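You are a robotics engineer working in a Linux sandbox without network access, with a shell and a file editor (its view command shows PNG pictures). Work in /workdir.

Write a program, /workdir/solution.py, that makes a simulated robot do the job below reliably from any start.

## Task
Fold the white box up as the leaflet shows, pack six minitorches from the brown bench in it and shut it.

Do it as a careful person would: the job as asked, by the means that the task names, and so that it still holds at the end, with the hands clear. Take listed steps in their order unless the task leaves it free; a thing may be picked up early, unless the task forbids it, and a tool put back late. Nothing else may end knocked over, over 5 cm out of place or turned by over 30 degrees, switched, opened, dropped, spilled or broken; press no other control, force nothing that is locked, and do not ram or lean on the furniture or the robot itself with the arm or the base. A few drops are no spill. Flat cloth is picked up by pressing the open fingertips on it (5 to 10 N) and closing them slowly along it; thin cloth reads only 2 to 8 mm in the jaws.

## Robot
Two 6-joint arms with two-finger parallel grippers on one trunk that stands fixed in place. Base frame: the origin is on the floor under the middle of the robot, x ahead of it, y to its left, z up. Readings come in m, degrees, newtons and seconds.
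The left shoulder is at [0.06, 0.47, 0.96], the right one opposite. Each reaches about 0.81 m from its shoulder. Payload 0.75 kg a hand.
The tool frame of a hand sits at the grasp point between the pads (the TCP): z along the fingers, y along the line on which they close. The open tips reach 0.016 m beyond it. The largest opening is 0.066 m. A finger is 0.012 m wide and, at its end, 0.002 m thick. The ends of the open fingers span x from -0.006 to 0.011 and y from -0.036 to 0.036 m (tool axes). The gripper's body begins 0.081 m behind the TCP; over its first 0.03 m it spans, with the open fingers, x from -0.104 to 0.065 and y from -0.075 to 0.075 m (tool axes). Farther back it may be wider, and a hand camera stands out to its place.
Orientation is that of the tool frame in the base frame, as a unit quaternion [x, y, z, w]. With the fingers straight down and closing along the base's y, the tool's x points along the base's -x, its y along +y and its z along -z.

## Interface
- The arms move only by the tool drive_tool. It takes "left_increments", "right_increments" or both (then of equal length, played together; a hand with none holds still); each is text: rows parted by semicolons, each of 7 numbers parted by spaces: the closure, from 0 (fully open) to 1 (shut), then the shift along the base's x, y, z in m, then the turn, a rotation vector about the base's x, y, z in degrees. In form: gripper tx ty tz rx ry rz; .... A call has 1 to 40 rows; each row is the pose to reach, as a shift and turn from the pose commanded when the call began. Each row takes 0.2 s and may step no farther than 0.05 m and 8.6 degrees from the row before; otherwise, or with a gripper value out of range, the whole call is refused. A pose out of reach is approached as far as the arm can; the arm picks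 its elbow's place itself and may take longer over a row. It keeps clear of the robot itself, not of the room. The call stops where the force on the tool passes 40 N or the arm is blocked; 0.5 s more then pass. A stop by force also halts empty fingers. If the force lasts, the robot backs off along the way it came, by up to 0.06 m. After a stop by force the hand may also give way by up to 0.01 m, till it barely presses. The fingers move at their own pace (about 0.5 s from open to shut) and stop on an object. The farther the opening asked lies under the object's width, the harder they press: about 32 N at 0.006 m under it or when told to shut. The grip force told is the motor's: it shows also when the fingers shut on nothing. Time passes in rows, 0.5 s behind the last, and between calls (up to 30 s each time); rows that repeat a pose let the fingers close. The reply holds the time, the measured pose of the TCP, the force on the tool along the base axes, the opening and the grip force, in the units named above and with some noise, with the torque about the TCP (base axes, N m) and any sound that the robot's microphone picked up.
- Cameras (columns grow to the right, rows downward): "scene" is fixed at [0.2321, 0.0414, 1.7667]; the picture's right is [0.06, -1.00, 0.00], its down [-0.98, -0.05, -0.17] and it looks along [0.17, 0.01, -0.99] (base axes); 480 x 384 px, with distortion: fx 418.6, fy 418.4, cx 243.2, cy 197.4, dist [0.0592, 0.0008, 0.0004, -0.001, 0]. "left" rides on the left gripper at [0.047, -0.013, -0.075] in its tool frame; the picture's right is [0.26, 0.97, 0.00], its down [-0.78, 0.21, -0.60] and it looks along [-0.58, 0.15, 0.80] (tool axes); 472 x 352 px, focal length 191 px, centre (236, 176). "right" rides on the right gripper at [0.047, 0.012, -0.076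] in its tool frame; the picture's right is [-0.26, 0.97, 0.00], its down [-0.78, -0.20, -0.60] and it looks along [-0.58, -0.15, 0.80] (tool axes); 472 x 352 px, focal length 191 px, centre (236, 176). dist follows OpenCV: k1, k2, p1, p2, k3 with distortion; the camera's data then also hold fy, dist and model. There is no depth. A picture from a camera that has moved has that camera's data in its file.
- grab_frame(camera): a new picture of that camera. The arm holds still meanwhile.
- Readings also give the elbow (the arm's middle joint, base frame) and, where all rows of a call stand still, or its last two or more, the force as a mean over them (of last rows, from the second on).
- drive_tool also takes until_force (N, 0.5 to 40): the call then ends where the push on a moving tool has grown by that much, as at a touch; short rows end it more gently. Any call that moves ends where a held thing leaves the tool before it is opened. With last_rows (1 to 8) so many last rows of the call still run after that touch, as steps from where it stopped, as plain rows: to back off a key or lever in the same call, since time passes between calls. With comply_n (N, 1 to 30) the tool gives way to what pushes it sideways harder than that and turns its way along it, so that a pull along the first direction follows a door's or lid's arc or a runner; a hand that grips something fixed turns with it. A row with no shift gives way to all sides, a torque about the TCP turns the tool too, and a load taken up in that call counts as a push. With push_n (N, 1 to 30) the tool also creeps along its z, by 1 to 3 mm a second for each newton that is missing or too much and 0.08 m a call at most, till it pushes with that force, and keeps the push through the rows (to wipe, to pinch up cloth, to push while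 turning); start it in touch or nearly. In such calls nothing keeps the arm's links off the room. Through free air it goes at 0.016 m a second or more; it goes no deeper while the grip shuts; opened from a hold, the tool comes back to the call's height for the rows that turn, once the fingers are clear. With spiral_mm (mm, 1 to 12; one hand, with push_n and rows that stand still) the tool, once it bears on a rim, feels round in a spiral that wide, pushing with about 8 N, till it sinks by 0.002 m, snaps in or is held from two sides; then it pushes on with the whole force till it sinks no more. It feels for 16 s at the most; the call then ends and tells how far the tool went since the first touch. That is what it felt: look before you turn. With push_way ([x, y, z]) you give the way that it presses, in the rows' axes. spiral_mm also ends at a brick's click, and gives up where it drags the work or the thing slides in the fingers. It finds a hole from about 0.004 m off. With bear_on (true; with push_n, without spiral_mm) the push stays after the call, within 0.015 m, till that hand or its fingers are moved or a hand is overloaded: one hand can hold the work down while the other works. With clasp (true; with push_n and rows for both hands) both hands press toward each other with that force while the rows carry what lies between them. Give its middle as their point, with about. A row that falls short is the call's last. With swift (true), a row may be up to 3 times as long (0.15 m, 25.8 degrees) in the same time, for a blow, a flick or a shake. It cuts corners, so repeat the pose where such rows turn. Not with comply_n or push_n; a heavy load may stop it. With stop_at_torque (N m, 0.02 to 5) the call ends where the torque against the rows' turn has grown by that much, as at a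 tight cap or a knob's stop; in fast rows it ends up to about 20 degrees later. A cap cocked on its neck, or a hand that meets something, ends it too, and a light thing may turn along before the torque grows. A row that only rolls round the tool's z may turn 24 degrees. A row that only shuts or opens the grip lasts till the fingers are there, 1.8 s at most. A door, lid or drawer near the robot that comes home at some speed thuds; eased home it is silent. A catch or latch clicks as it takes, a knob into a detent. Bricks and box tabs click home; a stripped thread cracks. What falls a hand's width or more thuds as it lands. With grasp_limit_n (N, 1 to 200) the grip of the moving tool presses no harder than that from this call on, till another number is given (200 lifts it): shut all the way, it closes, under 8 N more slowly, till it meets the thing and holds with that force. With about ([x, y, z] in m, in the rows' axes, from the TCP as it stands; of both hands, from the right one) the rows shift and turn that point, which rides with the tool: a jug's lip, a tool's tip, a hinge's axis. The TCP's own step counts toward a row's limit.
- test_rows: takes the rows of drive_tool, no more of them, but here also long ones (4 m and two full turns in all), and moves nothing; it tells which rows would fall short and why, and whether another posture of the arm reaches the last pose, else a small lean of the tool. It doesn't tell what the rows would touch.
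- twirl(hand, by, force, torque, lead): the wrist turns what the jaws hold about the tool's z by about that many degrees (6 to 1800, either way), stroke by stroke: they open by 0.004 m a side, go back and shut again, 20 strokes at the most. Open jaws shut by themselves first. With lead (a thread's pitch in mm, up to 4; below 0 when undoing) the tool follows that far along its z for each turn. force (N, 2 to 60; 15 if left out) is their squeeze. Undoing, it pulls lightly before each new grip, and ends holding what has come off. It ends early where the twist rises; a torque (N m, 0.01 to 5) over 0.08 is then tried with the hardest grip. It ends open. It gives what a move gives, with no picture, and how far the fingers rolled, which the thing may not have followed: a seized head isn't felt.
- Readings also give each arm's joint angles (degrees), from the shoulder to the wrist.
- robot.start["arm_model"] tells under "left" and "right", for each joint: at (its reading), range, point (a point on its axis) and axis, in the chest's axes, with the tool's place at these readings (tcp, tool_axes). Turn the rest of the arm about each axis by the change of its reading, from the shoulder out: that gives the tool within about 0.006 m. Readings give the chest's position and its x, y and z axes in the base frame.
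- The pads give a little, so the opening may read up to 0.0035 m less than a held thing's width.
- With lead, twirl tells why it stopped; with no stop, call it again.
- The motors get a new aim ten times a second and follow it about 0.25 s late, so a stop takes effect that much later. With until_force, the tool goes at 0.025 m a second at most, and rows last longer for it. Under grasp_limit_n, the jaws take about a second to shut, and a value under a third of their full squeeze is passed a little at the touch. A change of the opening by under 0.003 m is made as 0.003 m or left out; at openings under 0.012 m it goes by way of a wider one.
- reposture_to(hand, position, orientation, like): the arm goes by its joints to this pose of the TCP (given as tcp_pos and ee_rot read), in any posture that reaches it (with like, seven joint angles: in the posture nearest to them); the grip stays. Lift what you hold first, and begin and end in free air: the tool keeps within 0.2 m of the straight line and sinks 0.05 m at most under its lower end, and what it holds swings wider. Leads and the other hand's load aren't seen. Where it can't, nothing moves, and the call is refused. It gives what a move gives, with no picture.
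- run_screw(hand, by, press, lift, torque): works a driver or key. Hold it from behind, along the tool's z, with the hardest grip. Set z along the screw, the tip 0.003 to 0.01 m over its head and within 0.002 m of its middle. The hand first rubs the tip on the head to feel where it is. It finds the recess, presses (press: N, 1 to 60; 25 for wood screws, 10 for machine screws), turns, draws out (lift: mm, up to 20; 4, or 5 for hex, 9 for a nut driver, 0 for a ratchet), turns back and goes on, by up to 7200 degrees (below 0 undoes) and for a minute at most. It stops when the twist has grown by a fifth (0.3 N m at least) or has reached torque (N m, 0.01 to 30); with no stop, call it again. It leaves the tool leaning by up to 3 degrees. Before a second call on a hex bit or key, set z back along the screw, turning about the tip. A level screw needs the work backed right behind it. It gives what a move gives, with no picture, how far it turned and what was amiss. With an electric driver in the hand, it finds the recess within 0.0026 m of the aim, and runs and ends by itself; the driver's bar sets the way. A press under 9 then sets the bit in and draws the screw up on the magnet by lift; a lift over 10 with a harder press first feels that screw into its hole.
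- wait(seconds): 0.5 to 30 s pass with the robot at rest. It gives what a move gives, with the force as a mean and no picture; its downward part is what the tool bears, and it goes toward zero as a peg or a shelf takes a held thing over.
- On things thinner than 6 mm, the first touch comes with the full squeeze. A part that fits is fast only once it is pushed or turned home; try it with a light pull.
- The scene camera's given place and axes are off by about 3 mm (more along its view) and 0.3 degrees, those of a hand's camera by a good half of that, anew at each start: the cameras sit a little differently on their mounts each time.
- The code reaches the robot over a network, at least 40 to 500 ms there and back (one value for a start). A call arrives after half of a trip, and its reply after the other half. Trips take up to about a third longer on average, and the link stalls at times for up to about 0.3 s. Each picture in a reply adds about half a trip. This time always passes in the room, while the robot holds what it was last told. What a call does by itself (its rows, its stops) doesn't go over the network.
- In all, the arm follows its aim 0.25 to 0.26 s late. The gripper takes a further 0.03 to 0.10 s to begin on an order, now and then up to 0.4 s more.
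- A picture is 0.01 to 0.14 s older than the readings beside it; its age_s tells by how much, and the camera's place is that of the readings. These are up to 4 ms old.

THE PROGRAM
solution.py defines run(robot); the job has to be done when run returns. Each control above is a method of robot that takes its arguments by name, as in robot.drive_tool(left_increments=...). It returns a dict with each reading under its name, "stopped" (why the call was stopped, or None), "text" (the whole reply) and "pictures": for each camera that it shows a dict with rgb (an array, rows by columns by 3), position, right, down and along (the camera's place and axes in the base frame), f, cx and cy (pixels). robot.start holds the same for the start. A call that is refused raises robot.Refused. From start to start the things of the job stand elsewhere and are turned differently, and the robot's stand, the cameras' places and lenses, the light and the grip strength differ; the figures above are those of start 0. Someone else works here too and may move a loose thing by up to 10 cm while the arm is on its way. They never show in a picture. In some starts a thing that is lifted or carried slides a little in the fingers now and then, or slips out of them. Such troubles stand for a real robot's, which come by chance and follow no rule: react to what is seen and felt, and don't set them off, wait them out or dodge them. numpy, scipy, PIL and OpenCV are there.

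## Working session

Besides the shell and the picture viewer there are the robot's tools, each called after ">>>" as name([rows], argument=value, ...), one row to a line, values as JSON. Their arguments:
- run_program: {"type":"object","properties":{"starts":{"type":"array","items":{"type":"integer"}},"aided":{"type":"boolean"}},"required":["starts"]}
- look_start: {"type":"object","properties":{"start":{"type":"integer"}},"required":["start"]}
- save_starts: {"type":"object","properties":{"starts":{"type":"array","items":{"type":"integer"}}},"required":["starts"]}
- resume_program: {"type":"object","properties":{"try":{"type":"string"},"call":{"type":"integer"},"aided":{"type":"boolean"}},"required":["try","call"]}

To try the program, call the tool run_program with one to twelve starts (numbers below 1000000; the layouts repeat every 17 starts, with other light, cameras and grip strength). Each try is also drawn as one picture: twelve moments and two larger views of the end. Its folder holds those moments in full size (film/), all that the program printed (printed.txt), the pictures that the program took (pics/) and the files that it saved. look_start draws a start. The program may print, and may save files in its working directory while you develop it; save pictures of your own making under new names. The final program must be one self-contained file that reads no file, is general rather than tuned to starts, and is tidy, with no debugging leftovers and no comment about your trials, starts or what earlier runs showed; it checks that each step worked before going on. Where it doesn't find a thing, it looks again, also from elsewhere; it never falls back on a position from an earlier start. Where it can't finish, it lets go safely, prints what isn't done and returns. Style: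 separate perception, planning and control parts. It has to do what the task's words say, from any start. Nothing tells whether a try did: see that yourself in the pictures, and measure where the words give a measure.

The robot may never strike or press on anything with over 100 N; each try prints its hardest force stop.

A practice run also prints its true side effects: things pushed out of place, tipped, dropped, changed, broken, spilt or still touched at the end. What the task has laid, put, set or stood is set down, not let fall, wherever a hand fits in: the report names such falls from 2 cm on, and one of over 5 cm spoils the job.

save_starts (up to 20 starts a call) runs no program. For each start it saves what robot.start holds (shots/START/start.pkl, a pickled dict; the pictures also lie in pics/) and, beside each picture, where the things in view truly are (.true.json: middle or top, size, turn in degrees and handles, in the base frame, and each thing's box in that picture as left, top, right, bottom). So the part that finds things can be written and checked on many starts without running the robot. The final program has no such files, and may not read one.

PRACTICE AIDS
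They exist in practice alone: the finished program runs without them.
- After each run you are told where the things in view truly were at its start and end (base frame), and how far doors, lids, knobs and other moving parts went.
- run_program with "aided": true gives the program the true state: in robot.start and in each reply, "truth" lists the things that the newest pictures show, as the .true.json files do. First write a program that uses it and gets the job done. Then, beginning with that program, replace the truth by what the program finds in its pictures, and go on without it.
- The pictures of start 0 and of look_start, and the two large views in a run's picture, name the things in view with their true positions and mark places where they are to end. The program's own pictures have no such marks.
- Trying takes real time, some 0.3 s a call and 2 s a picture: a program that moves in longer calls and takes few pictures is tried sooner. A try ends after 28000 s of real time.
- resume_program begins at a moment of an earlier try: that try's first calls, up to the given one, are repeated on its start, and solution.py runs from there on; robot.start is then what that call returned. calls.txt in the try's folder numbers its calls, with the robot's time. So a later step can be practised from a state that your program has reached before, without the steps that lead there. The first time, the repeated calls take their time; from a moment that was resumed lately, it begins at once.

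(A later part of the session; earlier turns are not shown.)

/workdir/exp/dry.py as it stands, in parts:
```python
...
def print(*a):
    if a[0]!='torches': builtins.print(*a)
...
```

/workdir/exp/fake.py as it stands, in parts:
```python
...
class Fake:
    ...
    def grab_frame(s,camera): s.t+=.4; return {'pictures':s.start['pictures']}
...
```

View /workdir/v/b.png

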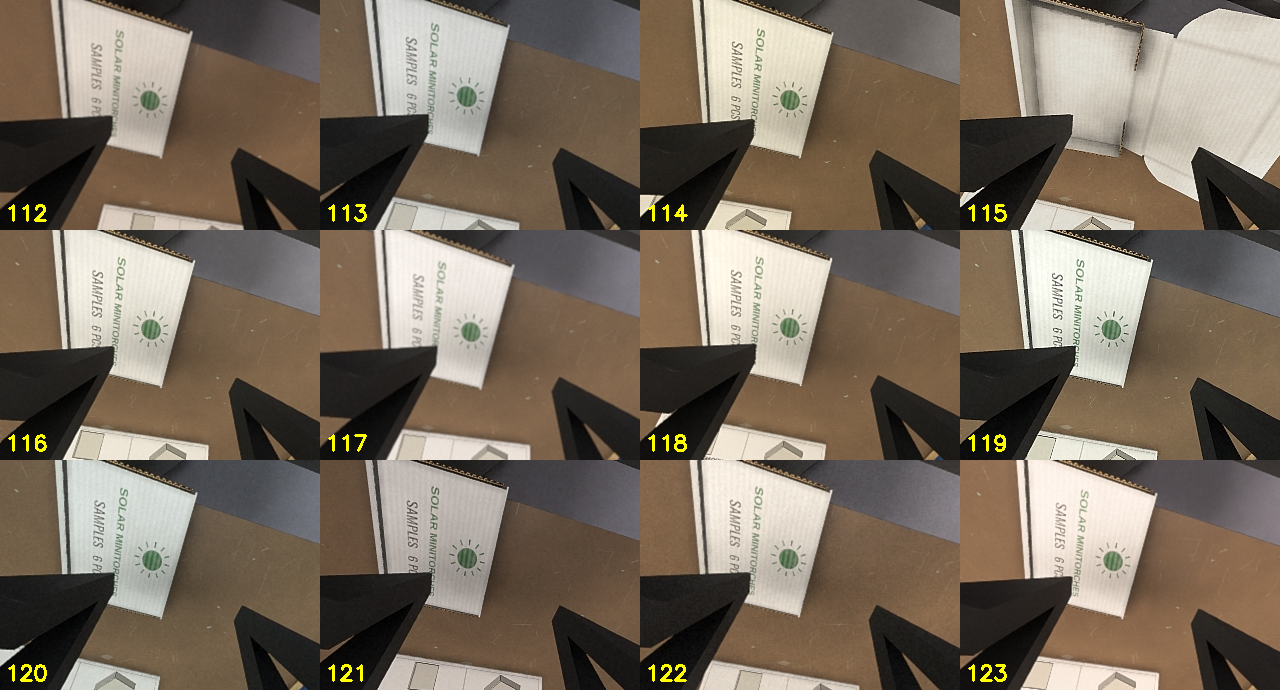

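>>> run_program(starts=[115,122,112], aided=true)

```text
start 115: the program ran to its end; ended at 653 s after 229 calls; force stops 0; side effects: none; picture: runs/072_start115/film.png
truly, at the start (base frame, m): white box middle [0.459, 0.209, 0.741], turned -22.0 degrees; minitorch middle [0.317, -0.107, 0.749], turned -26.0 degrees; white box inside top [0.46, 0.21, 0.743], turned -22.0 degrees; minitorch middle [0.354, -0.184, 0.749], turned 15.0 degrees; minitorch middle [0.544, -0.228, 0.749], turned -25.0 degrees; minitorch middle [0.448, -0.166, 0.749], turned 18.0 degrees; minitorch middle [0.49, -0.068, 0.749], turned -1.0 degrees; minitorch middle [0.545, -0.153, 0.749], turned 12.0 degrees; white box left front ear middle [0.301, 0.152, 0.741], turned to -0.0 degrees (shut 90.0, open 0.0); white box front wall middle [0.417, 0.106, 0.741], turned to -0.0 degrees (shut 90.0, open 0.0); white box left side middle [0.343, 0.256, 0.741], turned to 0.0 degrees (shut 90.0, open 0.0); white box wall top middle [0.407, 0.081, 0.741], turned to -0.0 degrees (shut 90.0, open 0.0); white box inner wall middle [0.397, 0.056, 0.741], turned to -0.0 degrees (shut 90.0, open 0.0); white box left back ear middle [0.385, 0.358, 0.741], turned to 0.0 degrees (shut 90.0, open 0.0); white box right front ear middle [0.533, 0.057, 0.741], turned to -0.0 degrees (shut 90.0, open 0.0); white box back wall middle [0.501, 0.311, 0.741], turned to -0.0 degrees (shut 90.0, open 0.0)
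truly, at the end (base frame, m): white box middle [0.335, 0.119, 0.741], turned 0.0 degrees; minitorch middle [0.317, -0.107, 0.749], turned -26.0 degrees; white box inside top [0.335, 0.121, 0.743], turned 0.0 degrees; minitorch middle [0.354, -0.184, 0.749], turned 15.0 degrees; minitorch middle [0.544, -0.228, 0.749], turned -25.0 degrees; minitorch middle [0.448, -0.166, 0.749], turned 18.0 degrees; minitorch middle [0.49, -0.068, 0.749], turned -1.0 degrees; minitorch middle [0.545, -0.153, 0.749], turned 12.0 degrees; white box lid flap middle [0.336, 0.396, 0.872], turned to -5.9 degrees (shut 90.0, open 0.0); white box left lid wing middle [0.239, 0.304, 0.832], turned to 90.2 degrees (shut 90.0, open 0.0); white box lid middle [0.336, 0.312, 0.815], turned to 1.1 degrees (shut 90.0, open 0.0); white box right lid wing middle [0.434, 0.304, 0.832], turned to 86.6 degrees (shut 90.0, open 0.0); black plug middle [0.492, 0.68, 0.746], turned -90.0 degrees; white box back wall middle [0.336, 0.226, 0.755], turned to 34.0 degrees (shut 90.0, open 0.0); white box left back ear middle [0.261, 0.202, 0.766], turned to 91.1 degrees (shut 90.0, open 0.0)
truly, parts that move: white box left front ear turns from 90 (shut) to 0 (open) degrees: -0 at the start, -0.2 to 140.2 on the way, 89.6 at the end; white box front wall turns from 90 (shut) to 0 (open) degrees: -0 at the start, -1.4 to 91.6 on the way, 89.4 at the end; white box left side turns from 90 (shut) to 0 (open) degrees: 0 at the start, 0 to 117.5 on the way, 89.1 at the end; white box wall top turns from 90 (shut) to 0 (open) degrees: -0 at the start, -0.2 to 96.7 on the way, 87 at the end; white box inner wall turns from 90 (shut) to 0 (open) degrees: -0 at the start, -0 to 108.9 on the way, 92.1 at the end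; white box left back ear turns from 90 (shut) to 0 (open) degrees: 0 at the start, -0.7 to 161.1 on the way, 91.1 at the end; white box right front ear turns from 90 (shut) to 0 (open) degrees: -0 at the start, -0.7 to 140.8 on the way, 89.6 at the end; white box back wall turns from 90 (shut) to 0 (open) degrees: -0 at the start, -0.4 to 34.5 on the way, 34 at the end
The end

start 122: the program ran to its end; ended at 699 s after 242 calls; force stops 0; side effects: none; picture: runs/072_start122/film.png
truly, at the start (base frame, m): white box middle [0.459, 0.229, 0.741], turned 20.0 degrees; minitorch middle [0.586, 0.016, 0.749], turned 21.0 degrees; white box inside top [0.458, 0.231, 0.743], turned 20.0 degrees; minitorch middle [0.451, -0.039, 0.749], turned -2.0 degrees; minitorch middle [0.349, -0.066, 0.749], turned -33.0 degrees; minitorch middle [0.308, 0.018, 0.749], turned 11.0 degrees; minitorch middle [0.435, -0.143, 0.749], turned 19.0 degrees; minitorch middle [0.593, -0.092, 0.749], turned 11.0 degrees; white box back wall middle [0.421, 0.333, 0.741], turned to -0.0 degrees (shut 90.0, open 0.0); white box left side middle [0.341, 0.186, 0.741], turned to 0.0 degrees (shut 90.0, open 0.0); white box left back ear middle [0.303, 0.289, 0.741], turned to 0.0 degrees (shut 90.0, open 0.0); white box front wall middle [0.498, 0.126, 0.741], turned to -0.0 degrees (shut 90.0, open 0.0); white box lid middle [0.384, 0.432, 0.741], turned to 0.0 degrees (shut 90.0, open 0.0); white box left front ear middle [0.38, 0.08, 0.741], turned to -0.0 degrees (shut 90.0, open 0.0); white box left lid wing middle [0.274, 0.395, 0.741], turned to 0.0 degrees (shut 90.0, open 0.0); white box right side middle [0.577, 0.273, 0.741], turned to 0.0 degrees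 (shut 90.0, open 0.0)
truly, at the end (base frame, m): white box middle [0.336, 0.12, 0.741], turned 0.0 degrees; minitorch middle [0.329, -0.159, 0.749], turned 0.0 degrees; white box inside top [0.336, 0.122, 0.743], turned 0.0 degrees; minitorch middle [0.451, -0.039, 0.749], turned -2.0 degrees; minitorch middle [0.349, -0.066, 0.749], turned -33.0 degrees; minitorch middle [0.435, -0.143, 0.749], turned 19.0 degrees; minitorch middle [0.593, -0.092, 0.749], turned 11.0 degrees; minitorch middle [0.586, 0.016, 0.749], turned 21.0 degrees; white box lid flap middle [0.336, 0.397, 0.872], turned to -5.9 degrees (shut 90.0, open 0.0); white box left lid wing middle [0.238, 0.305, 0.832], turned to 86.9 degrees (shut 90.0, open 0.0); white box lid middle [0.336, 0.313, 0.815], turned to 1.6 degrees (shut 90.0, open 0.0); white box right lid wing middle [0.433, 0.305, 0.832], turned to 89.4 degrees (shut 90.0, open 0.0); white box back wall middle [0.336, 0.227, 0.755], turned to 33.6 degrees (shut 90.0, open 0.0); white box left back ear middle [0.261, 0.203, 0.766], turned to 91.0 degrees (shut 90.0, open 0.0)
truly, parts that move: white box back wall turns from 90 (shut) to 0 (open) degrees: -0 at the start, -0.2 to 37.5 on the way, 33.6 at the end; white box left side turns from 90 (shut) to 0 (open) degrees: 0 at the start, 0 to 116.3 on the way, 89.1 at the end; white box left back ear turns from 90 (shut) to 0 (open) degrees: 0 at the start, 0 to 160 on the way, 91 at the end; white box front wall turns from 90 (shut) to 0 (open) degrees: -0 at the start, -1.4 to 91.6 on the way, 89.4 at the end; white box lid turns from 90 (shut) to 0 (open) degrees: 0 at the start, -4.7 to 15.4 on the way, 1.6 at the end; white box left front ear turns from 90 (shut) to 0 (open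) degrees: -0 at the start, -0.5 to 140 on the way, 89.6 at the end; white box left lid wing turns from 90 (shut) to 0 (open) degrees: 0 at the start, 0 to 151.3 on the way, 86.9 at the end; white box right side turns from 90 (shut) to 0 (open) degrees: 0 at the start, 0 to 123.2 on the way, 89.4 at the end
The end

start 112: the program ran to its end; ended at 622 s after 219 calls; force stops 0; side effects: none; picture: runs/072_start112/film.png
truly, at the start (base frame, m): white box middle [0.441, 0.169, 0.741], turned -2.0 degrees; minitorch middle [0.594, -0.131, 0.749], turned -19.0 degrees; white box inside top [0.441, 0.171, 0.743], turned -2.0 degrees; minitorch middle [0.325, -0.145, 0.749], turned 14.0 degrees; minitorch middle [0.563, -0.066, 0.749], turned -7.0 degrees; minitorch middle [0.319, -0.052, 0.749], turned 4.0 degrees; minitorch middle [0.415, -0.059, 0.749], turned -1.0 degrees; minitorch middle [0.457, -0.12, 0.749], turned 10.0 degrees; white box left front ear middle [0.311, 0.062, 0.741], turned to -0.0 degrees (shut 90.0, open 0.0); white box left side middle [0.316, 0.174, 0.741], turned to 0.0 degrees (shut 90.0, open 0.0); white box inner wall middle [0.435, 0.004, 0.741], turned to -0.0 degrees (shut 90.0, open 0.0); white box front wall middle [0.437, 0.058, 0.741], turned to -0.0 degrees (shut 90.0, open 0.0); white box wall top middle [0.436, 0.031, 0.741], turned to -0.0 degrees (shut 90.0, open 0.0); white box left back ear middle [0.32, 0.284, 0.741], turned to 0.0 degrees (shut 90.0, open 0.0); white box back wall middle [0.446, 0.28, 0.741], turned to -0.0 degrees (shut 90.0, open 0.0); white box right front ear middle [0.562, 0.052, 0.741], turned to -0.0 degrees (shut 90.0, open 0.0)
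truly, at the end (base frame, m): white box middle [0.341, 0.117, 0.741], turned 0.0 degrees; minitorch middle [0.594, -0.131, 0.749], turned -19.0 degrees; white box inside top [0.341, 0.119, 0.743], turned 0.0 degrees; minitorch middle [0.325, -0.145, 0.749], turned 14.0 degrees; minitorch middle [0.563, -0.066, 0.749], turned -7.0 degrees; minitorch middle [0.327, -0.096, 0.749], turned 7.0 degrees; minitorch middle [0.415, -0.059, 0.749], turned -1.0 degrees; minitorch middle [0.457, -0.12, 0.749], turned 10.0 degrees; white box lid flap middle [0.342, 0.392, 0.874], turned to -6.0 degrees (shut 90.0, open 0.0); white box left lid wing middle [0.244, 0.301, 0.834], turned to 89.2 degrees (shut 90.0, open 0.0); white box lid middle [0.342, 0.309, 0.817], turned to 0.2 degrees (shut 90.0, open 0.0); white box right lid wing middle [0.439, 0.301, 0.834], turned to 89.4 degrees (shut 90.0, open 0.0); white box back wall middle [0.341, 0.223, 0.756], turned to 35.4 degrees (shut 90.0, open 0.0); white box left back ear middle [0.267, 0.2, 0.766], turned to 90.9 degrees (shut 90.0, open 0.0)
truly, parts that move: white box left front ear turns from 90 (shut) to 0 (open) degrees: -0 at the start, -0.2 to 140.1 on the way, 89.6 at the end; white box left side turns from 90 (shut) to 0 (open) degrees: 0 at the start, 0 to 116.7 on the way, 89.1 at the end; white box inner wall turns from 90 (shut) to 0 (open) degrees: -0 at the start, -0 to 109 on the way, 92.1 at the end; white box front wall turns from 90 (shut) to 0 (open) degrees: -0 at the start, -0.9 to 91.7 on the way, 89.4 at the end; white box wall top turns from 90 (shut) to 0 (open) degrees: -0 at the start, -0.3 to 97.5 on the way, 87.1 at the end; white box left back ear turns from 90 (shut) to 0 (open) degrees: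 0 at the start, 0 to 160.6 on the way, 90.9 at the end; white box back wall turns from 90 (shut) to 0 (open) degrees: -0 at the start, -0.2 to 35.5 on the way, 35.4 at the end; white box right front ear turns from 90 (shut) to 0 (open) degrees: -0 at the start, -0.1 to 140.6 on the way, 89.6 at the end
The end
```

```bash
cd /workdir && for s in 115 122 112; do echo == $s; awk '/STEP 9/,0' runs/072_start$s/trace.txt | cut -c1-230; done
```

```text
== 115
STEP 9 raise the back wall and the lid 501s
  see#183 right ok 1.00 x1  d(-0 -0 0) NBE92/91 FBE94
#184 512s took front wall r[ -9 -83  14] e[1 1 0] g8.5/22 F2 | 335 123 742 y-1 t0 NFE90 front90 NS89 ridge89 inner91 NBE91 FFE90 FS89
#186 516s tipped l[  0 323 151] e[0 0 0] g66.0/0 F4 r[-10 -88  15] e[ 0 -2  0] g8.5/22 F-4 | 333 118 761 y0 t13 NFE90 front90 NS89 ridge89 inner91 FFE90 FS89
#189 526s up l[  1  15 221] e[1 3 1] g30.6/1 F-3 r[ -8 -86  14] e[ 2 -3  0] g8.5/22 F13 | 336 120 743 y-1 t1 NFE90 front90 NS89 ridge89 inner91 FFE90 lid15 flap2
  see#194 left ok 0.87 x4 [0.87, 0.88, 0.88] d(-2 -1 0) back33/34 lid4/2 NBE92/91 FBE94/92
MARK 10 194
STEP 10 fold in the far wing 540s
  see#196 right ok 1.00 x4  d(-2 -1 0) back33 lid3 NBE92/91 FBE93
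#197 552s took front wall r[ -9 -81  15] e[1 2 1] g8.5/22 F4 | 336 128 741 y-1 t0 NFE90 front90 NS89 ridge88 inner92 NBE91 FFE90 FS89
#202 566s took far wing l[130 234 110] e[ 0 -1  2] g2.0/22 F1 r[-13 -81  16] e[-3  2  2] g8.5/22 F11 | 333 122 741 y3 t0 NFE90 front90 NS89 ridge89 inner92 FFE90 FS89
#204 577s bent l[ 67 229 116] e[1 0 1] g3.2/22 F1 r[-13 -82  15] e[-3  2  1] g8.5/22 F12 | 334 122 742 y2 t0 NFE90 front90 ridge89 inner92 FFE90 flap-7 FW151
  see#211 left ok 0.88 x1  d(-2 0 -0) back32/34 lid3/1 NBE92/91 FBE93/92 FW87/87
MARK 11 211
STEP 11 fold in the near wing 596s
  see#213 right ok 1.00 x1  d(-2 0 -0) back32 lid3 flap2 NBE92/91 FBE93 FW87
#214 607s took front wall r[ -8 -82  16] e[2 1 2] g8.5/22 F3 | 337 122 742 y0 t0 NFE90 front90 NS89 ridge88 inner92 NBE91 FFE90 FS89
#219 619s took near wing l[-129  239  104] e[1 2 0] g2.0/22 F6 r[-10 -83  15] e[0 0 1] g8.5/22 F13 | 336 120 741 y-17 t0 NFE90 front90 NS89 ridge88 inner92 FFE90
#221 630s bent l[-68 235 112] e[-2  3  0] g2.7/22 F2 r[-10 -84  15] e[0 0 1] g8.5/22 F13 | 336 119 742 y-17 t0 NFE90 front90 ridge88 inner92 FFE90 NW158 flap-17
  see#228 left ok 0.74 x1  d(-1 -0 -0) back32/34 lid3/1 NBE92/91 NW92/90 FBE93/92 FW87/87
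MARK end 228
The end
== 122
STEP 9 raise the back wall and the lid 542s
  see#194 right ok 1.00 x0  d(0 -1 0) NBE93/91 FBE94
#195 554s took front wall r[-10 -83  15] e[0 0 1] g8.3/33 F4 | 337 123 742 y-1 t0 NS89 NBE91 front90 NFE90 FS90 inner91 ridge90 FFE90
#197 559s tipped l[  1 323 151] e[1 0 0] g64.0/0 F4 r[-11 -88  15] e[-1 -1  0] g8.3/33 F-3 | 336 119 762 y-1 t13 NS89 front90 NFE90 FS90 inner91 ridge90 FFE90
#200 569s up l[  0  14 221] e[0 2 0] g30.0/0 F-2 r[ -8 -87  15] e[ 2 -3  1] g8.3/33 F11 | 340 120 743 y-1 t1 NS89 front90 lid15 NFE90 flap2 inner91 ridge90 FFE90
  see#205 left ok 0.90 x5 [0.9, 0.9, 0.9] d(-2 -1 -0) back35/36 lid3/2 NBE93/91 FBE94/92
MARK 10 205
STEP 10 fold in the far wing 583s
  see#207 right ok 1.00 x1  d(-1 -1 -0) back35 lid3 NBE93/91 FBE94
#208 595s took front wall r[-11 -82  15] e[-1  1  1] g8.3/33 F4 | 341 121 742 y-1 t0 NS89 NBE91 front90 NFE90 FS90 inner92 ridge89 FFE90
#214 610s took far wing l[130 231 112] e[ 0 -1  1] g1.8/33 F0 r[-13 -82  15] e[-3  1  1] g8.3/33 F13 | 336 122 742 y2 t0 NS89 front90 NFE90 inner92 ridge89 FFE90
#216 621s bent l[ 69 231 118] e[ 3  5 -1] g3.0/32 F4 r[-13 -82  15] e[-3  1  1] g8.3/33 F14 | 334 122 742 y3 t0 front90 lid-2 NFE90 flap-17 FW156 inner92 ridge89 FFE90
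  see#223 left ok 0.87 x1  d(-1 -1 -0) back35/38 lid2/-0 NBE93/91 FBE94/92 FW89/89
MARK 11 223
STEP 11 fold in the near wing 639s
  see#225 right ok 1.00 x1  d(-1 -1 -0) back35 lid2 NBE93/91 FBE94 FW88
#226 652s took front wall r[-12 -82  16] e[-2  1  2] g8.3/33 F3 | 339 121 742 y-1 t0 NS89 NBE91 front90 NFE90 FS90 inner92 ridge88 FFE90
#232 665s took near wing l[-130  233  110] e[ 0  0 -1] g1.9/33 F3 r[ -8 -84  16] e[ 2 -1  2] g8.3/33 F14 | 340 119 741 y-17 t0 NS89 front90 NFE90 FS89 inner92 ridge88 FFE90
#234 676s bent l[-64 226 119] e[2 0 1] g2.5/33 F2 r[ -8 -83  16] e[2 0 2] g8.4/33 F15 | 338 120 742 y-16 t0 front90 lid3 NFE90 NW151 flap-6 inner92 ridge88 FFE90
  see#241 left ok 0.85 x1  d(-2 -1 0) back32/34 lid3/2 NBE93/91 NW89/87 FBE94/92 FW89/89
MARK end 241
The end
== 112
STEP 9 raise the back wall and the lid 470s
  see#172 right ok 0.98 x1  d(-6 1 0) NBE93/91 FBE92
#173 482s took front wall r[ -8 -82  16] e[2 1 2] g8.3/33 F3 | 337 121 742 y-1 t0 NFE90 NS89 inner91 front90 ridge89 NBE91 FFE90 FS89
#175 486s tipped l[  0 323 152] e[0 0 1] g63.7/0 F4 r[ -9 -88  16] e[ 1 -1  2] g8.3/33 F-2 | 336 117 762 y-1 t13 NFE90 NS89 inner91 front90 ridge89 FFE90 FS89
#178 496s up l[  1  14 220] e[ 1  2 -1] g29.8/0 F-3 r[ -8 -86  16] e[ 2 -2  2] g8.3/33 F14 | 338 118 743 y-1 t1 NFE90 NS89 inner91 front90 ridge90 FFE90 lid16
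  see#183 left ok 0.92 x2 [0.92, 0.92, 0.93] d(-7 1 -0) back35/36 lid4/2 NBE94/91 FBE92/92
MARK 10 183
STEP 10 fold in the far wing 510s
  see#185 right ok 1.00 x1  d(-7 1 -0) back35 lid3 NBE94/91 FBE92
#186 522s took front wall r[ -9 -84  15] e[1 0 1] g8.3/34 F2 | 338 118 742 y-1 t0 NFE90 NS89 inner92 front90 ridge89 NBE91 FFE90 FS89
#192 536s took far wing l[130 232 113] e[0 0 1] g1.9/33 F-0 r[-12 -84  15] e[-2 -1  1] g8.3/32 F12 | 339 119 741 y3 t0 NFE90 NS89 inner92 front90 ridge89 FFE90 FS89
#194 547s bent l[ 66 227 118] e[ 0  1 -1] g2.2/33 F3 r[-12 -85  15] e[-2 -1  1] g8.3/33 F12 | 341 118 742 y2 t0 NFE90 inner92 front90 ridge89 FFE90 flap-14 FW156
  see#201 left ok 0.90 x1  d(-6 -0 -0) back33/34 lid3/1 flap3/-1 NBE94/91 FBE92/92 FW89/89
MARK 11 201
STEP 11 fold in the near wing 566s
  see#203 right ok 1.00 x0  d(-6 -0 -0) back33 lid3 flap3 NBE94/91 FBE92 FW89
#204 576s took front wall r[-10 -82  14] e[0 1 0] g8.3/33 F3 | 341 124 742 y0 t0 NFE90 NS89 inner92 front90 ridge88 NBE91 FFE90 FS89
#209 588s took near wing l[-130  238  105] e[0 1 0] g1.9/33 F2 r[-10 -84  14] e[ 0 -1  0] g8.3/33 F12 | 340 120 741 y-16 t0 NFE90 NS89 inner92 front90 ridge88 FFE90
#211 599s bent l[-69 235 112] e[-3  4 -1] g2.6/33 F2 r[-10 -84  14] e[ 0 -1  0] g8.3/33 F14 | 342 119 742 y-17 t0 NFE90 inner92 front90 ridge88 FFE90 NW157 flap-17
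  see#218 left ok 0.91 x1  d(-7 0 -0) back33/35 lid2/0 NBE94/91 NW91/89 FBE91/92 FW88/89
MARK end 218
The end
```

```bash
cd /workdir && grep -h "took far wing" runs/069*/trace.txt runs/070*/trace.txt runs/072*/trace.txt | cut -c1-150; echo; grep -h "took near wing" runs/069*/trace.txt runs/070*/trace.txt runs/072*/trace.txt | cut -c1-150; cat exp/off.py
```

```text
#204 558s took far wing l[131 233 111] e[1 0 1] g2.1/22 F-0 r[-10 -82  16] e[0 1 2] g8.6/22 F14 | 337 122 742 y3 t0 NS89 NFE90 front90 ridge89 inner92
#191 582s took far wing l[130 230 113] e[0 0 0] g1.8/33 F0 r[-12 -84  13] e[-2 -1 -1] g8.4/33 F11 | 342 119 742 y3 t0 NFE90 NS89 front90 ridge89 inner
#200 538s took far wing l[130 235 112] e[0 1 2] g2.0/21 F1 r[-14 -79  17] e[-4  4  3] g8.5/21 F13 | 334 120 741 y2 t0 NS89 NFE90 front90 ridge89 inner
#200 544s took far wing l[129 232 110] e[-1 -1  0] g2.0/34 F-0 r[-11 -84  14] e[-1  0  0] g8.2/33 F13 | 335 121 741 y3 t0 front90 inner92 ridge88 NFE9
#232 597s took far wing l[130 233 110] e[0 0 1] g2.0/26 F-1 r[-15 -80  14] e[-5  3  0] g8.5/25 F11 | 329 121 742 y3 t0 NS89 NFE90 front90 inner93 ridg
#211 558s took far wing l[132 233 110] e[ 2 -1  1] g1.8/33 F-0 r[-10 -84  15] e[ 0 -1  1] g8.3/33 F13 | 337 117 741 y2 t0 NS89 front90 ridge89 inner92
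#198 552s took far wing l[129 233 111] e[-1  0  1] g1.8/33 F0 r[-12 -83  14] e[-2  0  0] g8.4/33 F13 | 339 120 741 y3 t0 inner91 NFE90 NS89 ridge89 FF
#224 624s took far wing l[130 234 110] e[0 0 1] g1.9/24 F-0 r[-13 -82  14] e[-3  1  0] g8.5/24 F12 | 335 123 742 y2 t0 NS89 NFE90 front90 ridge89 inne
#204 542s took far wing l[129 232 113] e[-1  1  1] g1.9/33 F-0 r[-13 -80  19] e[-3  4  5] g8.4/33 F15 | 332 123 742 y3 t0 NFE90 inner91 ridge90 front9
#205 590s took far wing l[130 233 110] e[ 0  0 -1] g1.7/33 F-1 r[-15 -81  14] e[-5  2  0] g8.4/33 F11 | 337 124 741 y3 t0 front90 NS89 ridge89 NFE90 i
#189 579s took far wing l[128 233 110] e[-2  0  0] g1.8/32 F-0 r[-14 -80  15] e[-4  3  1] g8.4/33 F12 | 329 123 742 y3 t0 NS89 NFE90 front90 ridge89 i
#203 551s took far wing l[130 234 109] e[0 0 0] g2.1/23 F-0 r[-15 -81  14] e[-5  2  0] g8.4/23 F12 | 333 124 741 y3 t0 NS89 NFE90 front90 ridge89 inne
#211 627s took far wing l[130 232 112] e[0 0 0] g1.8/34 F-0 r[-11 -86  14] e[-1 -3  0] g8.3/33 F14 | 336 118 741 y2 t0 NS89 NFE90 front90 ridge90 inne
#200 550s took far wing l[129 233 112] e[-1  0  1] g2.0/28 F0 r[-14 -83  15] e[-4  0  1] g8.4/28 F13 | 332 121 741 y3 t0 NS89 NFE90 front90 ridge89 in
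#203 594s took far wing l[130 234 109] e[0 0 0] g2.0/21 F-0 r[-13 -81  14] e[-3  2  0] g8.5/21 F11 | 333 124 742 y3 t0 inner92 NS89 ridge89 NFE90 fron
#203 582s took far wing l[130 237 106] e[0 0 1] g1.9/30 F-1 r[-13 -82  18] e[-3  1  4] g8.4/30 F15 | 337 120 741 y2 t0 NS89 NFE90 front90 ridge89 inne
#212 572s took far wing l[131 233 109] e[ 1 -1  0] g1.7/32 F0 r[ -8 -83  15] e[2 0 1] g8.2/33 F12 | 345 118 741 y2 t0 NS89 NFE90 front90 inner92 ridge
#199 546s took far wing l[128 235 110] e[-2  1  0] g1.8/27 F1 r[-11 -81  14] e[-1  2  0] g8.4/27 F14 | 333 123 741 y2 t0 NS89 NFE90 front90 ridge89 in
#209 570s took far wing l[130 233 110] e[0 0 1] g2.0/28 F1 r[-12 -81  15] e[-2  2  1] g8.6/28 F11 | 334 123 742 y2 t0 NS89 front90 NFE90 ridge88 inner
#191 586s took far wing l[129 231 112] e[-1 -1  0] g1.8/33 F0 r[-12 -82  14] e[-2  1  0] g8.3/33 F11 | 334 121 742 y3 t0 NFE90 front90 NS89 ridge89 in
#193 539s took far wing l[130 233 112] e[0 0 1] g1.9/31 F0 r[-11 -83  15] e[-1  0  1] g8.4/31 F14 | 334 120 741 y2 t0 NFE90 NS89 inner92 ridge88 front
#206 629s took far wing l[128 231 113] e[-2 -1  1] g1.9/21 F0 r[-13 -81  13] e[-3  3 -1] g8.5/19 F12 | 338 126 741 y3 t0 front90 ridge89 inner92 FFE90
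#204 637s took far wing l[130 230 113] e[ 0 -1  1] g1.9/32 F-0 r[-12 -83  14] e[-2  0  0] g8.4/33 F13 | 333 117 741 y3 t0 NS89 front90 ridge88 inner92
#218 603s took far wing l[130 233 112] e[0 1 0] g1.8/33 F-0 r[-14 -80  14] e[-4  3  0] g8.3/33 F13 | 336 121 742 y2 t0 front90 ridge89 inner92 FFE90 N
#192 536s took far wing l[130 232 113] e[0 0 1] g1.9/33 F-0 r[-12 -84  15] e[-2 -1  1] g8.3/32 F12 | 339 119 741 y3 t0 NFE90 NS89 inner92 front90 ridg
#202 566s took far wing l[130 234 110] e[ 0 -1  2] g2.0/22 F1 r[-13 -81  16] e[-3  2  2] g8.5/22 F11 | 333 122 741 y3 t0 NFE90 front90 NS89 ridge89 in
#214 610s took far wing l[130 231 112] e[ 0 -1  1] g1.8/33 F0 r[-13 -82  15] e[-3  1  1] g8.3/33 F13 | 336 122 742 y2 t0 NS89 front90 NFE90 inner92 ri

#222 610s took near wing l[-130  235  109] e[ 0  1 -1] g2.1/22 F3 r[ -7 -85  15] e[ 3 -2  1] g8.6/22 F13 | 337 119 741 y-16 t0 NS89 NFE90 front90 ridg
#209 640s took near wing l[-130  233  109] e[ 0  0 -1] g1.8/32 F1 r[ -8 -83  16] e[2 0 2] g8.4/33 F14 | 342 121 742 y-16 t0 NFE90 NS89 front90 ridge89
#217 590s took near wing l[-130  234  108] e[ 0  1 -2] g2.0/21 F0 r[ -9 -85  14] e[ 1 -2  0] g8.5/21 F12 | 335 114 741 y-17 t0 NS89 NFE90 front90 ridg
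#218 597s took near wing l[-130  236  107] e[0 0 1] g2.0/33 F-0 r[-10 -85  13] e[ 0 -2 -1] g8.2/33 F12 | 337 120 741 y-17 t0 front90 inner93 ridge88 N
#250 650s took near wing l[-130  236  107] e[0 0 0] g2.0/25 F3 r[ -9 -84  14] e[ 1 -1  0] g8.5/25 F14 | 334 117 741 y-17 t0 NS89 NFE90 front90 inner94
#229 615s took near wing l[-130  234  105] e[ 0 -1 -2] g1.8/33 F5 r[ -7 -84  16] e[ 3 -1  2] g8.3/33 F14 | 336 118 741 y-16 t0 NS89 front90 ridge88 in
#215 606s took near wing l[-129  237  105] e[1 1 0] g1.8/33 F0 r[-10 -85  13] e[ 0 -1 -1] g8.4/32 F13 | 339 119 741 y-16 t0 inner92 NFE90 NS89 ridge88
#241 678s took near wing l[-130  234  108] e[ 0  0 -1] g1.9/24 F-0 r[-10 -83  15] e[0 0 1] g8.5/24 F14 | 336 121 741 y-16 t0 NS89 NFE90 front90 ridge8
#221 594s took near wing l[-128  233  111] e[2 0 1] g1.9/33 F0 r[ -6 -84  16] e[ 4 -1  2] g8.4/33 F12 | 339 118 742 y-17 t0 NFE90 inner92 ridge89 fron
#223 645s took near wing l[-129  235  106] e[ 1  0 -1] g1.7/33 F3 r[-10 -86  15] e[ 0 -2  1] g8.4/33 F11 | 340 119 741 y-16 t0 front90 NS89 ridge89 NF
#207 636s took near wing l[-129  235  105] e[ 1  0 -2] g1.8/33 F-0 r[ -9 -85  14] e[ 1 -1  0] g8.4/33 F12 | 337 117 741 y-17 t0 NS89 NFE90 front90 rid
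#221 604s took near wing l[-130  236  105] e[ 0  0 -1] g2.1/23 F1 r[ -8 -84  15] e[ 2 -1  1] g8.4/23 F14 | 339 120 741 y-16 t0 NS89 NFE90 front90 ridg
#229 685s took near wing l[-130  234  108] e[ 0  0 -1] g1.8/33 F-0 r[ -8 -85  14] e[ 2 -1  0] g8.3/33 F14 | 338 118 741 y-17 t0 NS89 NFE90 front90 rid
#217 601s took near wing l[-129  235  107] e[ 1  1 -1] g2.0/28 F0 r[ -9 -85  14] e[ 1 -1  0] g8.4/28 F12 | 336 119 741 y-17 t0 NS89 NFE90 front90 ridg
#220 650s took near wing l[-129  235  108] e[ 1  1 -1] g2.0/21 F1 r[ -8 -84  15] e[ 2 -1  1] g8.5/21 F11 | 336 120 741 y-16 t0 inner92 NS89 ridge88 NF
#220 635s took near wing l[-131  236  104] e[-1 -1  0] g1.9/30 F4 r[ -9 -84  15] e[ 1 -1  1] g8.4/30 F14 | 339 118 741 y-17 t0 NS89 NFE90 front90 ridg
#230 623s took near wing l[-130  237  104] e[0 0 0] g1.7/32 F5 r[-10 -85  14] e[ 0 -1  0] g8.2/33 F12 | 342 116 741 y-17 t0 NS89 NFE90 front90 inner92
#217 598s took near wing l[-129  236  107] e[1 1 0] g1.8/27 F0 r[ -9 -85  15] e[ 1 -2  1] g8.4/27 F13 | 336 119 741 y-17 t0 NS89 NFE90 front90 ridge88
#226 621s took near wing l[-130  234  109] e[ 0  1 -1] g2.0/28 F0 r[ -7 -85  15] e[ 3 -2  1] g8.6/28 F12 | 338 118 741 y-17 t0 NS89 front90 NFE90 ridg
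#208 642s took near wing l[-130  235  108] e[ 0  1 -1] g1.8/33 F-0 r[ -4 -84  17] e[ 6 -1  3] g8.3/33 F14 | 342 118 742 y-17 t0 NFE90 front90 NS89 rid
#238 731s took near wing l[-129  243   93] e[ 0 -1 -1] g1.8/33 F-1 r[ -8 -85  15] e[ 2 -2  1] g8.3/33 F13 | 338 118 742 y-17 t0 NFE90 front90 NS89 rid
#210 592s took near wing l[-129  233  109] e[ 1  1 -1] g1.9/31 F0 r[ -9 -84  15] e[ 1 -1  1] g8.4/31 F14 | 336 119 741 y-16 t0 NFE90 NS89 inner93 ridg
#223 686s took near wing l[-130  232  111] e[ 0  0 -1] g2.1/20 F2 r[ -5 -83  17] e[5 0 3] g8.6/20 F13 | 343 122 741 y-16 t0 front90 ridge88 inner92 FF
#221 694s took near wing l[-129  234  109] e[ 1  0 -1] g1.9/33 F0 r[ -9 -85  13] e[ 1 -2 -1] g8.4/33 F14 | 336 115 741 y-17 t0 NS89 front90 ridge87 in
#236 656s took near wing l[-129  233  111] e[ 1  1 -1] g1.8/33 F1 r[ -7 -84  16] e[ 3 -1  2] g8.3/33 F15 | 342 117 741 y-17 t0 front90 ridge88 inner92
#209 588s took near wing l[-130  238  105] e[0 1 0] g1.9/33 F2 r[-10 -84  14] e[ 0 -1  0] g8.3/33 F12 | 340 120 741 y-16 t0 NFE90 NS89 inner92 front90
#219 619s took near wing l[-129  239  104] e[1 2 0] g2.0/22 F6 r[-10 -83  15] e[0 0 1] g8.5/22 F13 | 336 120 741 y-17 t0 NFE90 front90 NS89 ridge88 in
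#232 665s took near wing l[-130  233  110] e[ 0  0 -1] g1.9/33 F3 r[ -8 -84  16] e[ 2 -1  2] g8.3/33 F14 | 340 119 741 y-17 t0 NS89 front90 NFE90 FS89
import glob,pickle,sys,copy
for f in sorted(glob.glob('/workdir/src/[a-f]_*.py')): exec(open(f).read())
def looks(run):
    """(ncalls, View, Belief, q, gaps, truth, tbox) for each observe of a run"""
    log=pickle.load(open(glob.glob('/workdir/runs/%s*/log.pkl'%run)[0],'rb'))
    st=pickle.load(open('/workdir/shots/0/start.pkl','rb')) if 'arm_model' not in log[0][2] else log[0][2]
    pics={}; out=[]
    for kind,k,r in log:
        if kind=='grab_frame': pics.update(r['pictures'])
        if kind=='note' and r[0]=='belief':
            _,cam,d,q,gaps,n,truth,tbox=r
            B=Belief({h:Chain(h,st) for h in HANDS}); B.__dict__.update(copy.deepcopy(d))
            out.append((n,View(cam,pics[cam],q,gaps),B,q,gaps,truth,tbox))
    return out
def rig_at(run,name):
    d,*_=pickle.load(open(glob.glob('/workdir/runs/%s*/mark_%s.pkl'%(run,name))[0],'rb'))
    def make(c,d): o=c.__new__(c); o.__dict__.update(d); return o
    arms={h:make(Arm,a|{'chain':make(Chain,a['chain'])}) for h,a in d['arms'].items()}
    return make(Rig,d|{'arms':arms,'belief':make(Belief,d['belief']|{'chains':{h:a.chain for h,a in arms.items()}})})
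np.set_printoptions(precision=2,suppress=True,linewidth=200)
_glob=glob.glob
def _g(p):
    exact=_glob(p.replace('*',''))
    return exact or sorted(_glob(p))
glob.glob=_g
```

```bash
cd /workdir && cat > solution.py <<'E'
def run(robot):
    s=robot.start
    print({k:v for k,v in s.items() if k.startswith(('left_tcp','left_ee','left_fi','left_gr','left_wrist_f','stopped'))})
    for c in ('left','scene'):
        r=robot.grab_frame(camera=c)
        print([(t['name'][10:],t.get('now'),[round(x*1000) for x in t['centre']]) for t in r['truth'] if 'wing' in t['name'] or 'lid' in t['name'] or 'back wall' in t['name']])
E
python3 - <<'E'
import cv2,numpy as np
d='/workdir/runs/071_start115/pics/'
ims=[cv2.imread(d+n+'.png') for n in ('216_left','231_left','249_left','265_left')]
cv2.imwrite('/workdir/v/a.png',np.vstack([np.hstack(ims[:2]),np.hstack(ims[2:])]))
E
grep -n grab_frame runs/071_start115/calls.txt | tail -16; ls runs/071_start115/pics | grep png | tail -16
```

```text
155:155 411.5 s grab_frame
180:180 488.4 s grab_frame
182:182 495.5 s grab_frame
193:193 528.8 s grab_frame
195:195 536.8 s grab_frame
210:210 583.4 s grab_frame
212:212 591.7 s grab_frame
224:224 623.0 s grab_frame
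226:226 630.0 s grab_frame
238:238 662.4 s grab_frame
240:240 669.5 s grab_frame
252:252 701.3 s grab_frame
254:254 708.4 s grab_frame
266:266 740.4 s grab_frame
268:268 747.5 s grab_frame
280:280 779.7 s grab_frame
188_left.png
216_left.png
219_right.png
231_left.png
233_right.png
249_left.png
252_right.png
265_left.png
267_right.png
280_left.png
282_right.png
295_left.png
297_right.png
310_left.png
312_right.png
325_left.png
```

>>> resume_program(try="071_start115", call=201, aided=true)

```text
start 115: the program ran to its end; ended at 556 s after 2 calls; force stops 0; side effects: sample box front is still touched; sample box inner is still touched; sample box right dust is still touched; picture: runs/073_start115/film.png
truly, at the start (base frame, m): white box middle [0.459, 0.209, 0.741], turned -22.0 degrees; minitorch middle [0.317, -0.107, 0.749], turned -26.0 degrees; white box inside top [0.46, 0.21, 0.743], turned -22.0 degrees; minitorch middle [0.354, -0.184, 0.749], turned 15.0 degrees; minitorch middle [0.544, -0.228, 0.749], turned -25.0 degrees; minitorch middle [0.448, -0.166, 0.749], turned 18.0 degrees; minitorch middle [0.49, -0.068, 0.749], turned -1.0 degrees; minitorch middle [0.545, -0.153, 0.749], turned 12.0 degrees; white box left front ear middle [0.301, 0.152, 0.741], turned to -0.0 degrees (shut 90.0, open 0.0); white box front wall middle [0.417, 0.106, 0.741], turned to -0.0 degrees (shut 90.0, open 0.0); white box left side middle [0.343, 0.256, 0.741], turned to 0.0 degrees (shut 90.0, open 0.0); white box wall top middle [0.407, 0.081, 0.741], turned to -0.0 degrees (shut 90.0, open 0.0); white box inner wall middle [0.397, 0.056, 0.741], turned to -0.0 degrees (shut 90.0, open 0.0); white box left back ear middle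 [0.385, 0.358, 0.741], turned to 0.0 degrees (shut 90.0, open 0.0); white box right front ear middle [0.533, 0.057, 0.741], turned to -0.0 degrees (shut 90.0, open 0.0); white box back wall middle [0.501, 0.311, 0.741], turned to -0.0 degrees (shut 90.0, open 0.0)
truly, at the end (base frame, m): white box middle [0.328, 0.123, 0.741], turned 3.0 degrees; minitorch middle [0.317, -0.107, 0.749], turned -26.0 degrees; white box inside top [0.328, 0.124, 0.743], turned 3.0 degrees; minitorch middle [0.354, -0.184, 0.749], turned 15.0 degrees; minitorch middle [0.544, -0.228, 0.749], turned -25.0 degrees; minitorch middle [0.448, -0.166, 0.749], turned 18.0 degrees; minitorch middle [0.49, -0.068, 0.749], turned -1.0 degrees; minitorch middle [0.545, -0.153, 0.749], turned 12.0 degrees; white box inner wall middle [0.332, 0.042, 0.766], turned to 92.4 degrees (shut 90.0, open 0.0); white box front wall middle [0.332, 0.036, 0.766], turned to 89.5 degrees (shut 90.0, open 0.0); white box wall top middle [0.332, 0.039, 0.79], turned to 88.2 degrees (shut 90.0, open 0.0); white box right lid wing middle [0.434, 0.322, 0.819], turned to 0.2 degrees (shut 90.0, open 0.0); white box left side middle [0.226, 0.118, 0.766], turned to 89.1 degrees (shut 90.0, open 0.0); white box right side middle [0.43, 0.128, 0.766], turned to 89.1 degrees (shut 90.0, open 0.0); white box lid flap middle [0.315, 0.396, 0.877], turned to 1.4 degrees (shut 90.0, open 0.0); white box lid middle [0.319, 0.314, 0.817], turned to -0.5 degrees (shut 90.0, open 0.0)
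truly, parts that move: white box left front ear turns from 90 (shut) to 0 (open) degrees: -0 at the start, -0.1 to 140 on the way, 89.6 at the end; white box front wall turns from 90 (shut) to 0 (open) degrees: -0 at the start, -0.7 to 91.6 on the way, 89.5 at the end; white box left side turns from 90 (shut) to 0 (open) degrees: 0 at the start, 0 to 117.3 on the way, 89.1 at the end; white box wall top turns from 90 (shut) to 0 (open) degrees: -0 at the start, -0.2 to 96.5 on the way, 88.2 at the end; white box inner wall turns from 90 (shut) to 0 (open) degrees: -0 at the start, -0 to 109.1 on the way, 92.4 at the end; white box left back ear turns from 90 (shut) to 0 (open) degrees: 0 at the start, 0 to 161.2 on the way, 91.4 at the end; white box right front ear turns from 90 (shut) to 0 (open) degrees: -0 at the start, -0.4 to 140.4 on the way, 89.6 at the end; white box back wall turns from 90 (shut) to 0 (open) degrees: -0 at the start, -0.5 to 34.7 on the way, 34.7 at the end
{'stopped': None, 'left_tcp_pos': [0.4713, 0.3816, 0.8671], 'left_ee_rot': [0.851, -0.065, -0.18, 0.49], 'left_wrist_force': [10.1, 2.9, 0.6], 'left_finger_gap': 0.002, 'left_grasp_force': 21.8}
[('right lid wing', 0.2, [434, 322, 819])]
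[('right lid wing', 0.2, [434, 322, 819]), ('lid flap', 1.4, [315, 396, 877])]
```

>>> resume_program(try="071_start115", call=202, aided=true)

```text
start 115: the program ran to its end; ended at 559 s after 2 calls; force stops 0; side effects: sample box front is still touched; sample box inner is still touched; picture: runs/074_start115/film.png
truly, at the start (base frame, m): white box middle [0.459, 0.209, 0.741], turned -22.0 degrees; minitorch middle [0.317, -0.107, 0.749], turned -26.0 degrees; white box inside top [0.46, 0.21, 0.743], turned -22.0 degrees; minitorch middle [0.354, -0.184, 0.749], turned 15.0 degrees; minitorch middle [0.544, -0.228, 0.749], turned -25.0 degrees; minitorch middle [0.448, -0.166, 0.749], turned 18.0 degrees; minitorch middle [0.49, -0.068, 0.749], turned -1.0 degrees; minitorch middle [0.545, -0.153, 0.749], turned 12.0 degrees; white box left front ear middle [0.301, 0.152, 0.741], turned to -0.0 degrees (shut 90.0, open 0.0); white box front wall middle [0.417, 0.106, 0.741], turned to -0.0 degrees (shut 90.0, open 0.0); white box left side middle [0.343, 0.256, 0.741], turned to 0.0 degrees (shut 90.0, open 0.0); white box wall top middle [0.407, 0.081, 0.741], turned to -0.0 degrees (shut 90.0, open 0.0); white box inner wall middle [0.397, 0.056, 0.741], turned to -0.0 degrees (shut 90.0, open 0.0); white box left back ear middle [0.385, 0.358, 0.741], turned to 0.0 degrees (shut 90.0, open 0.0); white box right front ear middle [0.533, 0.057, 0.741], turned to -0.0 degrees (shut 90.0, open 0.0); white box back wall middle [0.501, 0.311, 0.741], turned to -0.0 degrees (shut 90.0, open 0.0)
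truly, at the end (base frame, m): white box middle [0.326, 0.123, 0.741], turned 4.0 degrees; minitorch middle [0.317, -0.107, 0.749], turned -26.0 degrees; white box inside top [0.326, 0.125, 0.743], turned 4.0 degrees; minitorch middle [0.354, -0.184, 0.749], turned 15.0 degrees; minitorch middle [0.544, -0.228, 0.749], turned -25.0 degrees; minitorch middle [0.448, -0.166, 0.749], turned 18.0 degrees; minitorch middle [0.49, -0.068, 0.749], turned -1.0 degrees; minitorch middle [0.545, -0.153, 0.749], turned 12.0 degrees; white box inner wall middle [0.332, 0.043, 0.766], turned to 92.4 degrees (shut 90.0, open 0.0); white box front wall middle [0.332, 0.036, 0.766], turned to 89.5 degrees (shut 90.0, open 0.0); white box wall top middle [0.332, 0.04, 0.79], turned to 88.2 degrees (shut 90.0, open 0.0); white box right lid wing middle [0.427, 0.323, 0.822], turned to 1.1 degrees (shut 90.0, open 0.0); white box left side middle [0.224, 0.115, 0.766], turned to 89.1 degrees (shut 90.0, open 0.0); white box right side middle [0.428, 0.13, 0.766], turned to 89.1 degrees (shut 90.0, open 0.0); white box lid flap middle [0.306, 0.392, 0.882], turned to 1.4 degrees (shut 90.0, open 0.0); white box lid middle [0.312, 0.312, 0.82], turned to -0.6 degrees (shut 90.0, open 0.0)
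truly, parts that move: white box left front ear turns from 90 (shut) to 0 (open) degrees: -0 at the start, -0 to -0 on the way, -0 at the end; white box front wall turns from 90 (shut) to 0 (open) degrees: -0 at the start, -0 to 89.5 on the way, 89.5 at the end; white box left side turns from 90 (shut) to 0 (open) degrees: 0 at the start, 0 to 89.1 on the way, 89.1 at the end; white box wall top turns from 90 (shut) to 0 (open) degrees: -0 at the start, -0 to 88.2 on the way, 88.2 at the end; white box inner wall turns from 90 (shut) to 0 (open) degrees: -0 at the start, -0 to 92.4 on the way, 92.4 at the end; white box left back ear turns from 90 (shut) to 0 (open) degrees: 0 at the start, 0 to 0 on the way, 0 at the end; white box right front ear turns from 90 (shut) to 0 (open) degrees: -0 at the start, -0 to -0 on the way, -0 at the end; white box back wall turns from 90 (shut) to 0 (open) degrees: -0 at the start, -0 to -0 on the way, -0 at the end
{'stopped': 'stopped in row 11 (left hand): the held thing left the tool; the commanded pose is now the measured one', 'left_tcp_pos': [0.4542, 0.3615, 0.8881], 'left_ee_rot': [0.845, -0.408, 0.024, 0.343], 'left_wrist_force': [-6.7, 0.4, 0.3], 'left_finger_gap': 0.0, 'left_grasp_force': 17.0, 'stopped in row 11 (left hand)': 'the held thing left the tool; the commanded pose is now the measured one'}
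[('right lid wing', 1.1, [427, 323, 822]), ('lid flap', 1.4, [306, 392, 882]), ('lid', -0.6, [312, 312, 820])]
[('right lid wing', 1.1, [427, 323, 822]), ('lid flap', 1.4, [306, 392, 882]), ('lid', -0.6, [312, 312, 820])]
```

>>> resume_program(try="071_start115", call=219, aided=true)

```text
start 115: the program ran to its end; ended at 609 s after 2 calls; force stops 0; side effects: sample box front is still touched; sample box inner is still touched; picture: runs/075_start115/film.png
truly, at the start (base frame, m): white box middle [0.459, 0.209, 0.741], turned -22.0 degrees; minitorch middle [0.317, -0.107, 0.749], turned -26.0 degrees; white box inside top [0.46, 0.21, 0.743], turned -22.0 degrees; minitorch middle [0.354, -0.184, 0.749], turned 15.0 degrees; minitorch middle [0.544, -0.228, 0.749], turned -25.0 degrees; minitorch middle [0.448, -0.166, 0.749], turned 18.0 degrees; minitorch middle [0.49, -0.068, 0.749], turned -1.0 degrees; minitorch middle [0.545, -0.153, 0.749], turned 12.0 degrees; white box left front ear middle [0.301, 0.152, 0.741], turned to -0.0 degrees (shut 90.0, open 0.0); white box front wall middle [0.417, 0.106, 0.741], turned to -0.0 degrees (shut 90.0, open 0.0); white box left side middle [0.343, 0.256, 0.741], turned to 0.0 degrees (shut 90.0, open 0.0); white box wall top middle [0.407, 0.081, 0.741], turned to -0.0 degrees (shut 90.0, open 0.0); white box inner wall middle [0.397, 0.056, 0.741], turned to -0.0 degrees (shut 90.0, open 0.0); white box left back ear middle [0.385, 0.358, 0.741], turned to 0.0 degrees (shut 90.0, open 0.0); white box right front ear middle [0.533, 0.057, 0.741], turned to -0.0 degrees (shut 90.0, open 0.0); white box back wall middle [0.501, 0.311, 0.741], turned to -0.0 degrees (shut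 90.0, open 0.0)
truly, at the end (base frame, m): white box middle [0.336, 0.121, 0.742], turned 3.0 degrees; minitorch middle [0.317, -0.107, 0.749], turned -26.0 degrees; white box inside top [0.335, 0.123, 0.743], turned 3.0 degrees; minitorch middle [0.354, -0.184, 0.749], turned 15.0 degrees; minitorch middle [0.544, -0.228, 0.749], turned -25.0 degrees; minitorch middle [0.448, -0.166, 0.749], turned 18.0 degrees; minitorch middle [0.49, -0.068, 0.749], turned -1.0 degrees; minitorch middle [0.545, -0.153, 0.749], turned 12.0 degrees; white box inner wall middle [0.34, 0.041, 0.766], turned to 92.7 degrees (shut 90.0, open 0.0); white box front wall middle [0.341, 0.034, 0.766], turned to 89.5 degrees (shut 90.0, open 0.0); white box wall top middle [0.34, 0.038, 0.79], turned to 87.8 degrees (shut 90.0, open 0.0); white box right lid wing middle [0.439, 0.328, 0.809], turned to 1.1 degrees (shut 90.0, open 0.0); white box left side middle [0.234, 0.115, 0.766], turned to 89.1 degrees (shut 90.0, open 0.0); white box lid flap middle [0.319, 0.407, 0.857], turned to -1.5 degrees (shut 90.0, open 0.0); white box lid middle [0.324, 0.319, 0.807], turned to -1.9 degrees (shut 90.0, open 0.0); white box right side middle [0.437, 0.127, 0.766], turned to 89.1 degrees (shut 90.0, open 0.0)
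truly, parts that move: white box left front ear turns from 90 (shut) to 0 (open) degrees: -0 at the start, -0 to -0 on the way, -0 at the end; white box front wall turns from 90 (shut) to 0 (open) degrees: -0 at the start, -0 to 89.5 on the way, 89.5 at the end; white box left side turns from 90 (shut) to 0 (open) degrees: 0 at the start, 0 to 89.1 on the way, 89.1 at the end; white box wall top turns from 90 (shut) to 0 (open) degrees: -0 at the start, -0 to 88.2 on the way, 87.8 at the end; white box inner wall turns from 90 (shut) to 0 (open) degrees: -0 at the start, -0 to 92.7 on the way, 92.7 at the end; white box left back ear turns from 90 (shut) to 0 (open) degrees: 0 at the start, 0 to 91.4 on the way, 91.3 at the end; white box right front ear turns from 90 (shut) to 0 (open) degrees: -0 at the start, -0 to -0 on the way, -0 at the end; white box back wall turns from 90 (shut) to 0 (open) degrees: -0 at the start, -0 to 31.6 on the way, 31.6 at the end
{'stopped': None, 'left_tcp_pos': [0.4445, 0.3678, 0.8793], 'left_ee_rot': [0.795, -0.514, 0.125, 0.298], 'left_wrist_force': [-2.1, 0.5, 3.3], 'left_finger_gap': 0.0, 'left_grasp_force': 16.2}
[('right lid wing', 1.1, [439, 328, 809]), ('lid flap', -1.5, [319, 407, 857]), ('lid', -1.9, [324, 319, 807])]
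[('right lid wing', 1.1, [439, 328, 809]), ('lid flap', -1.5, [319, 407, 857]), ('lid', -1.9, [324, 319, 807])]
```

```bash
cd /workdir && ls runs/073_start115/pics runs/074_start115/pics | grep png; python3 - <<'E'
import cv2,numpy as np,glob
def last(r,c): return cv2.resize(cv2.imread(sorted(glob.glob('/workdir/runs/%s/pics/*_%s.png'%(r,c)))[-1]),(472,352))
ims=[last('073_start115','left'),last('074_start115','left'),cv2.imread('/workdir/runs/071_start115/pics/249_left.png'),cv2.imread('/workdir/runs/071_start115/pics/252_right.png')]
cv2.imwrite('/workdir/v/a.png',cv2.resize(np.vstack([np.hstack(ims[:2]),np.hstack(ims[2:])]),None,fx=1.3,fy=1.3))
E
```

```text
243_left.png
244_scene.png
244_left.png
245_scene.png
```

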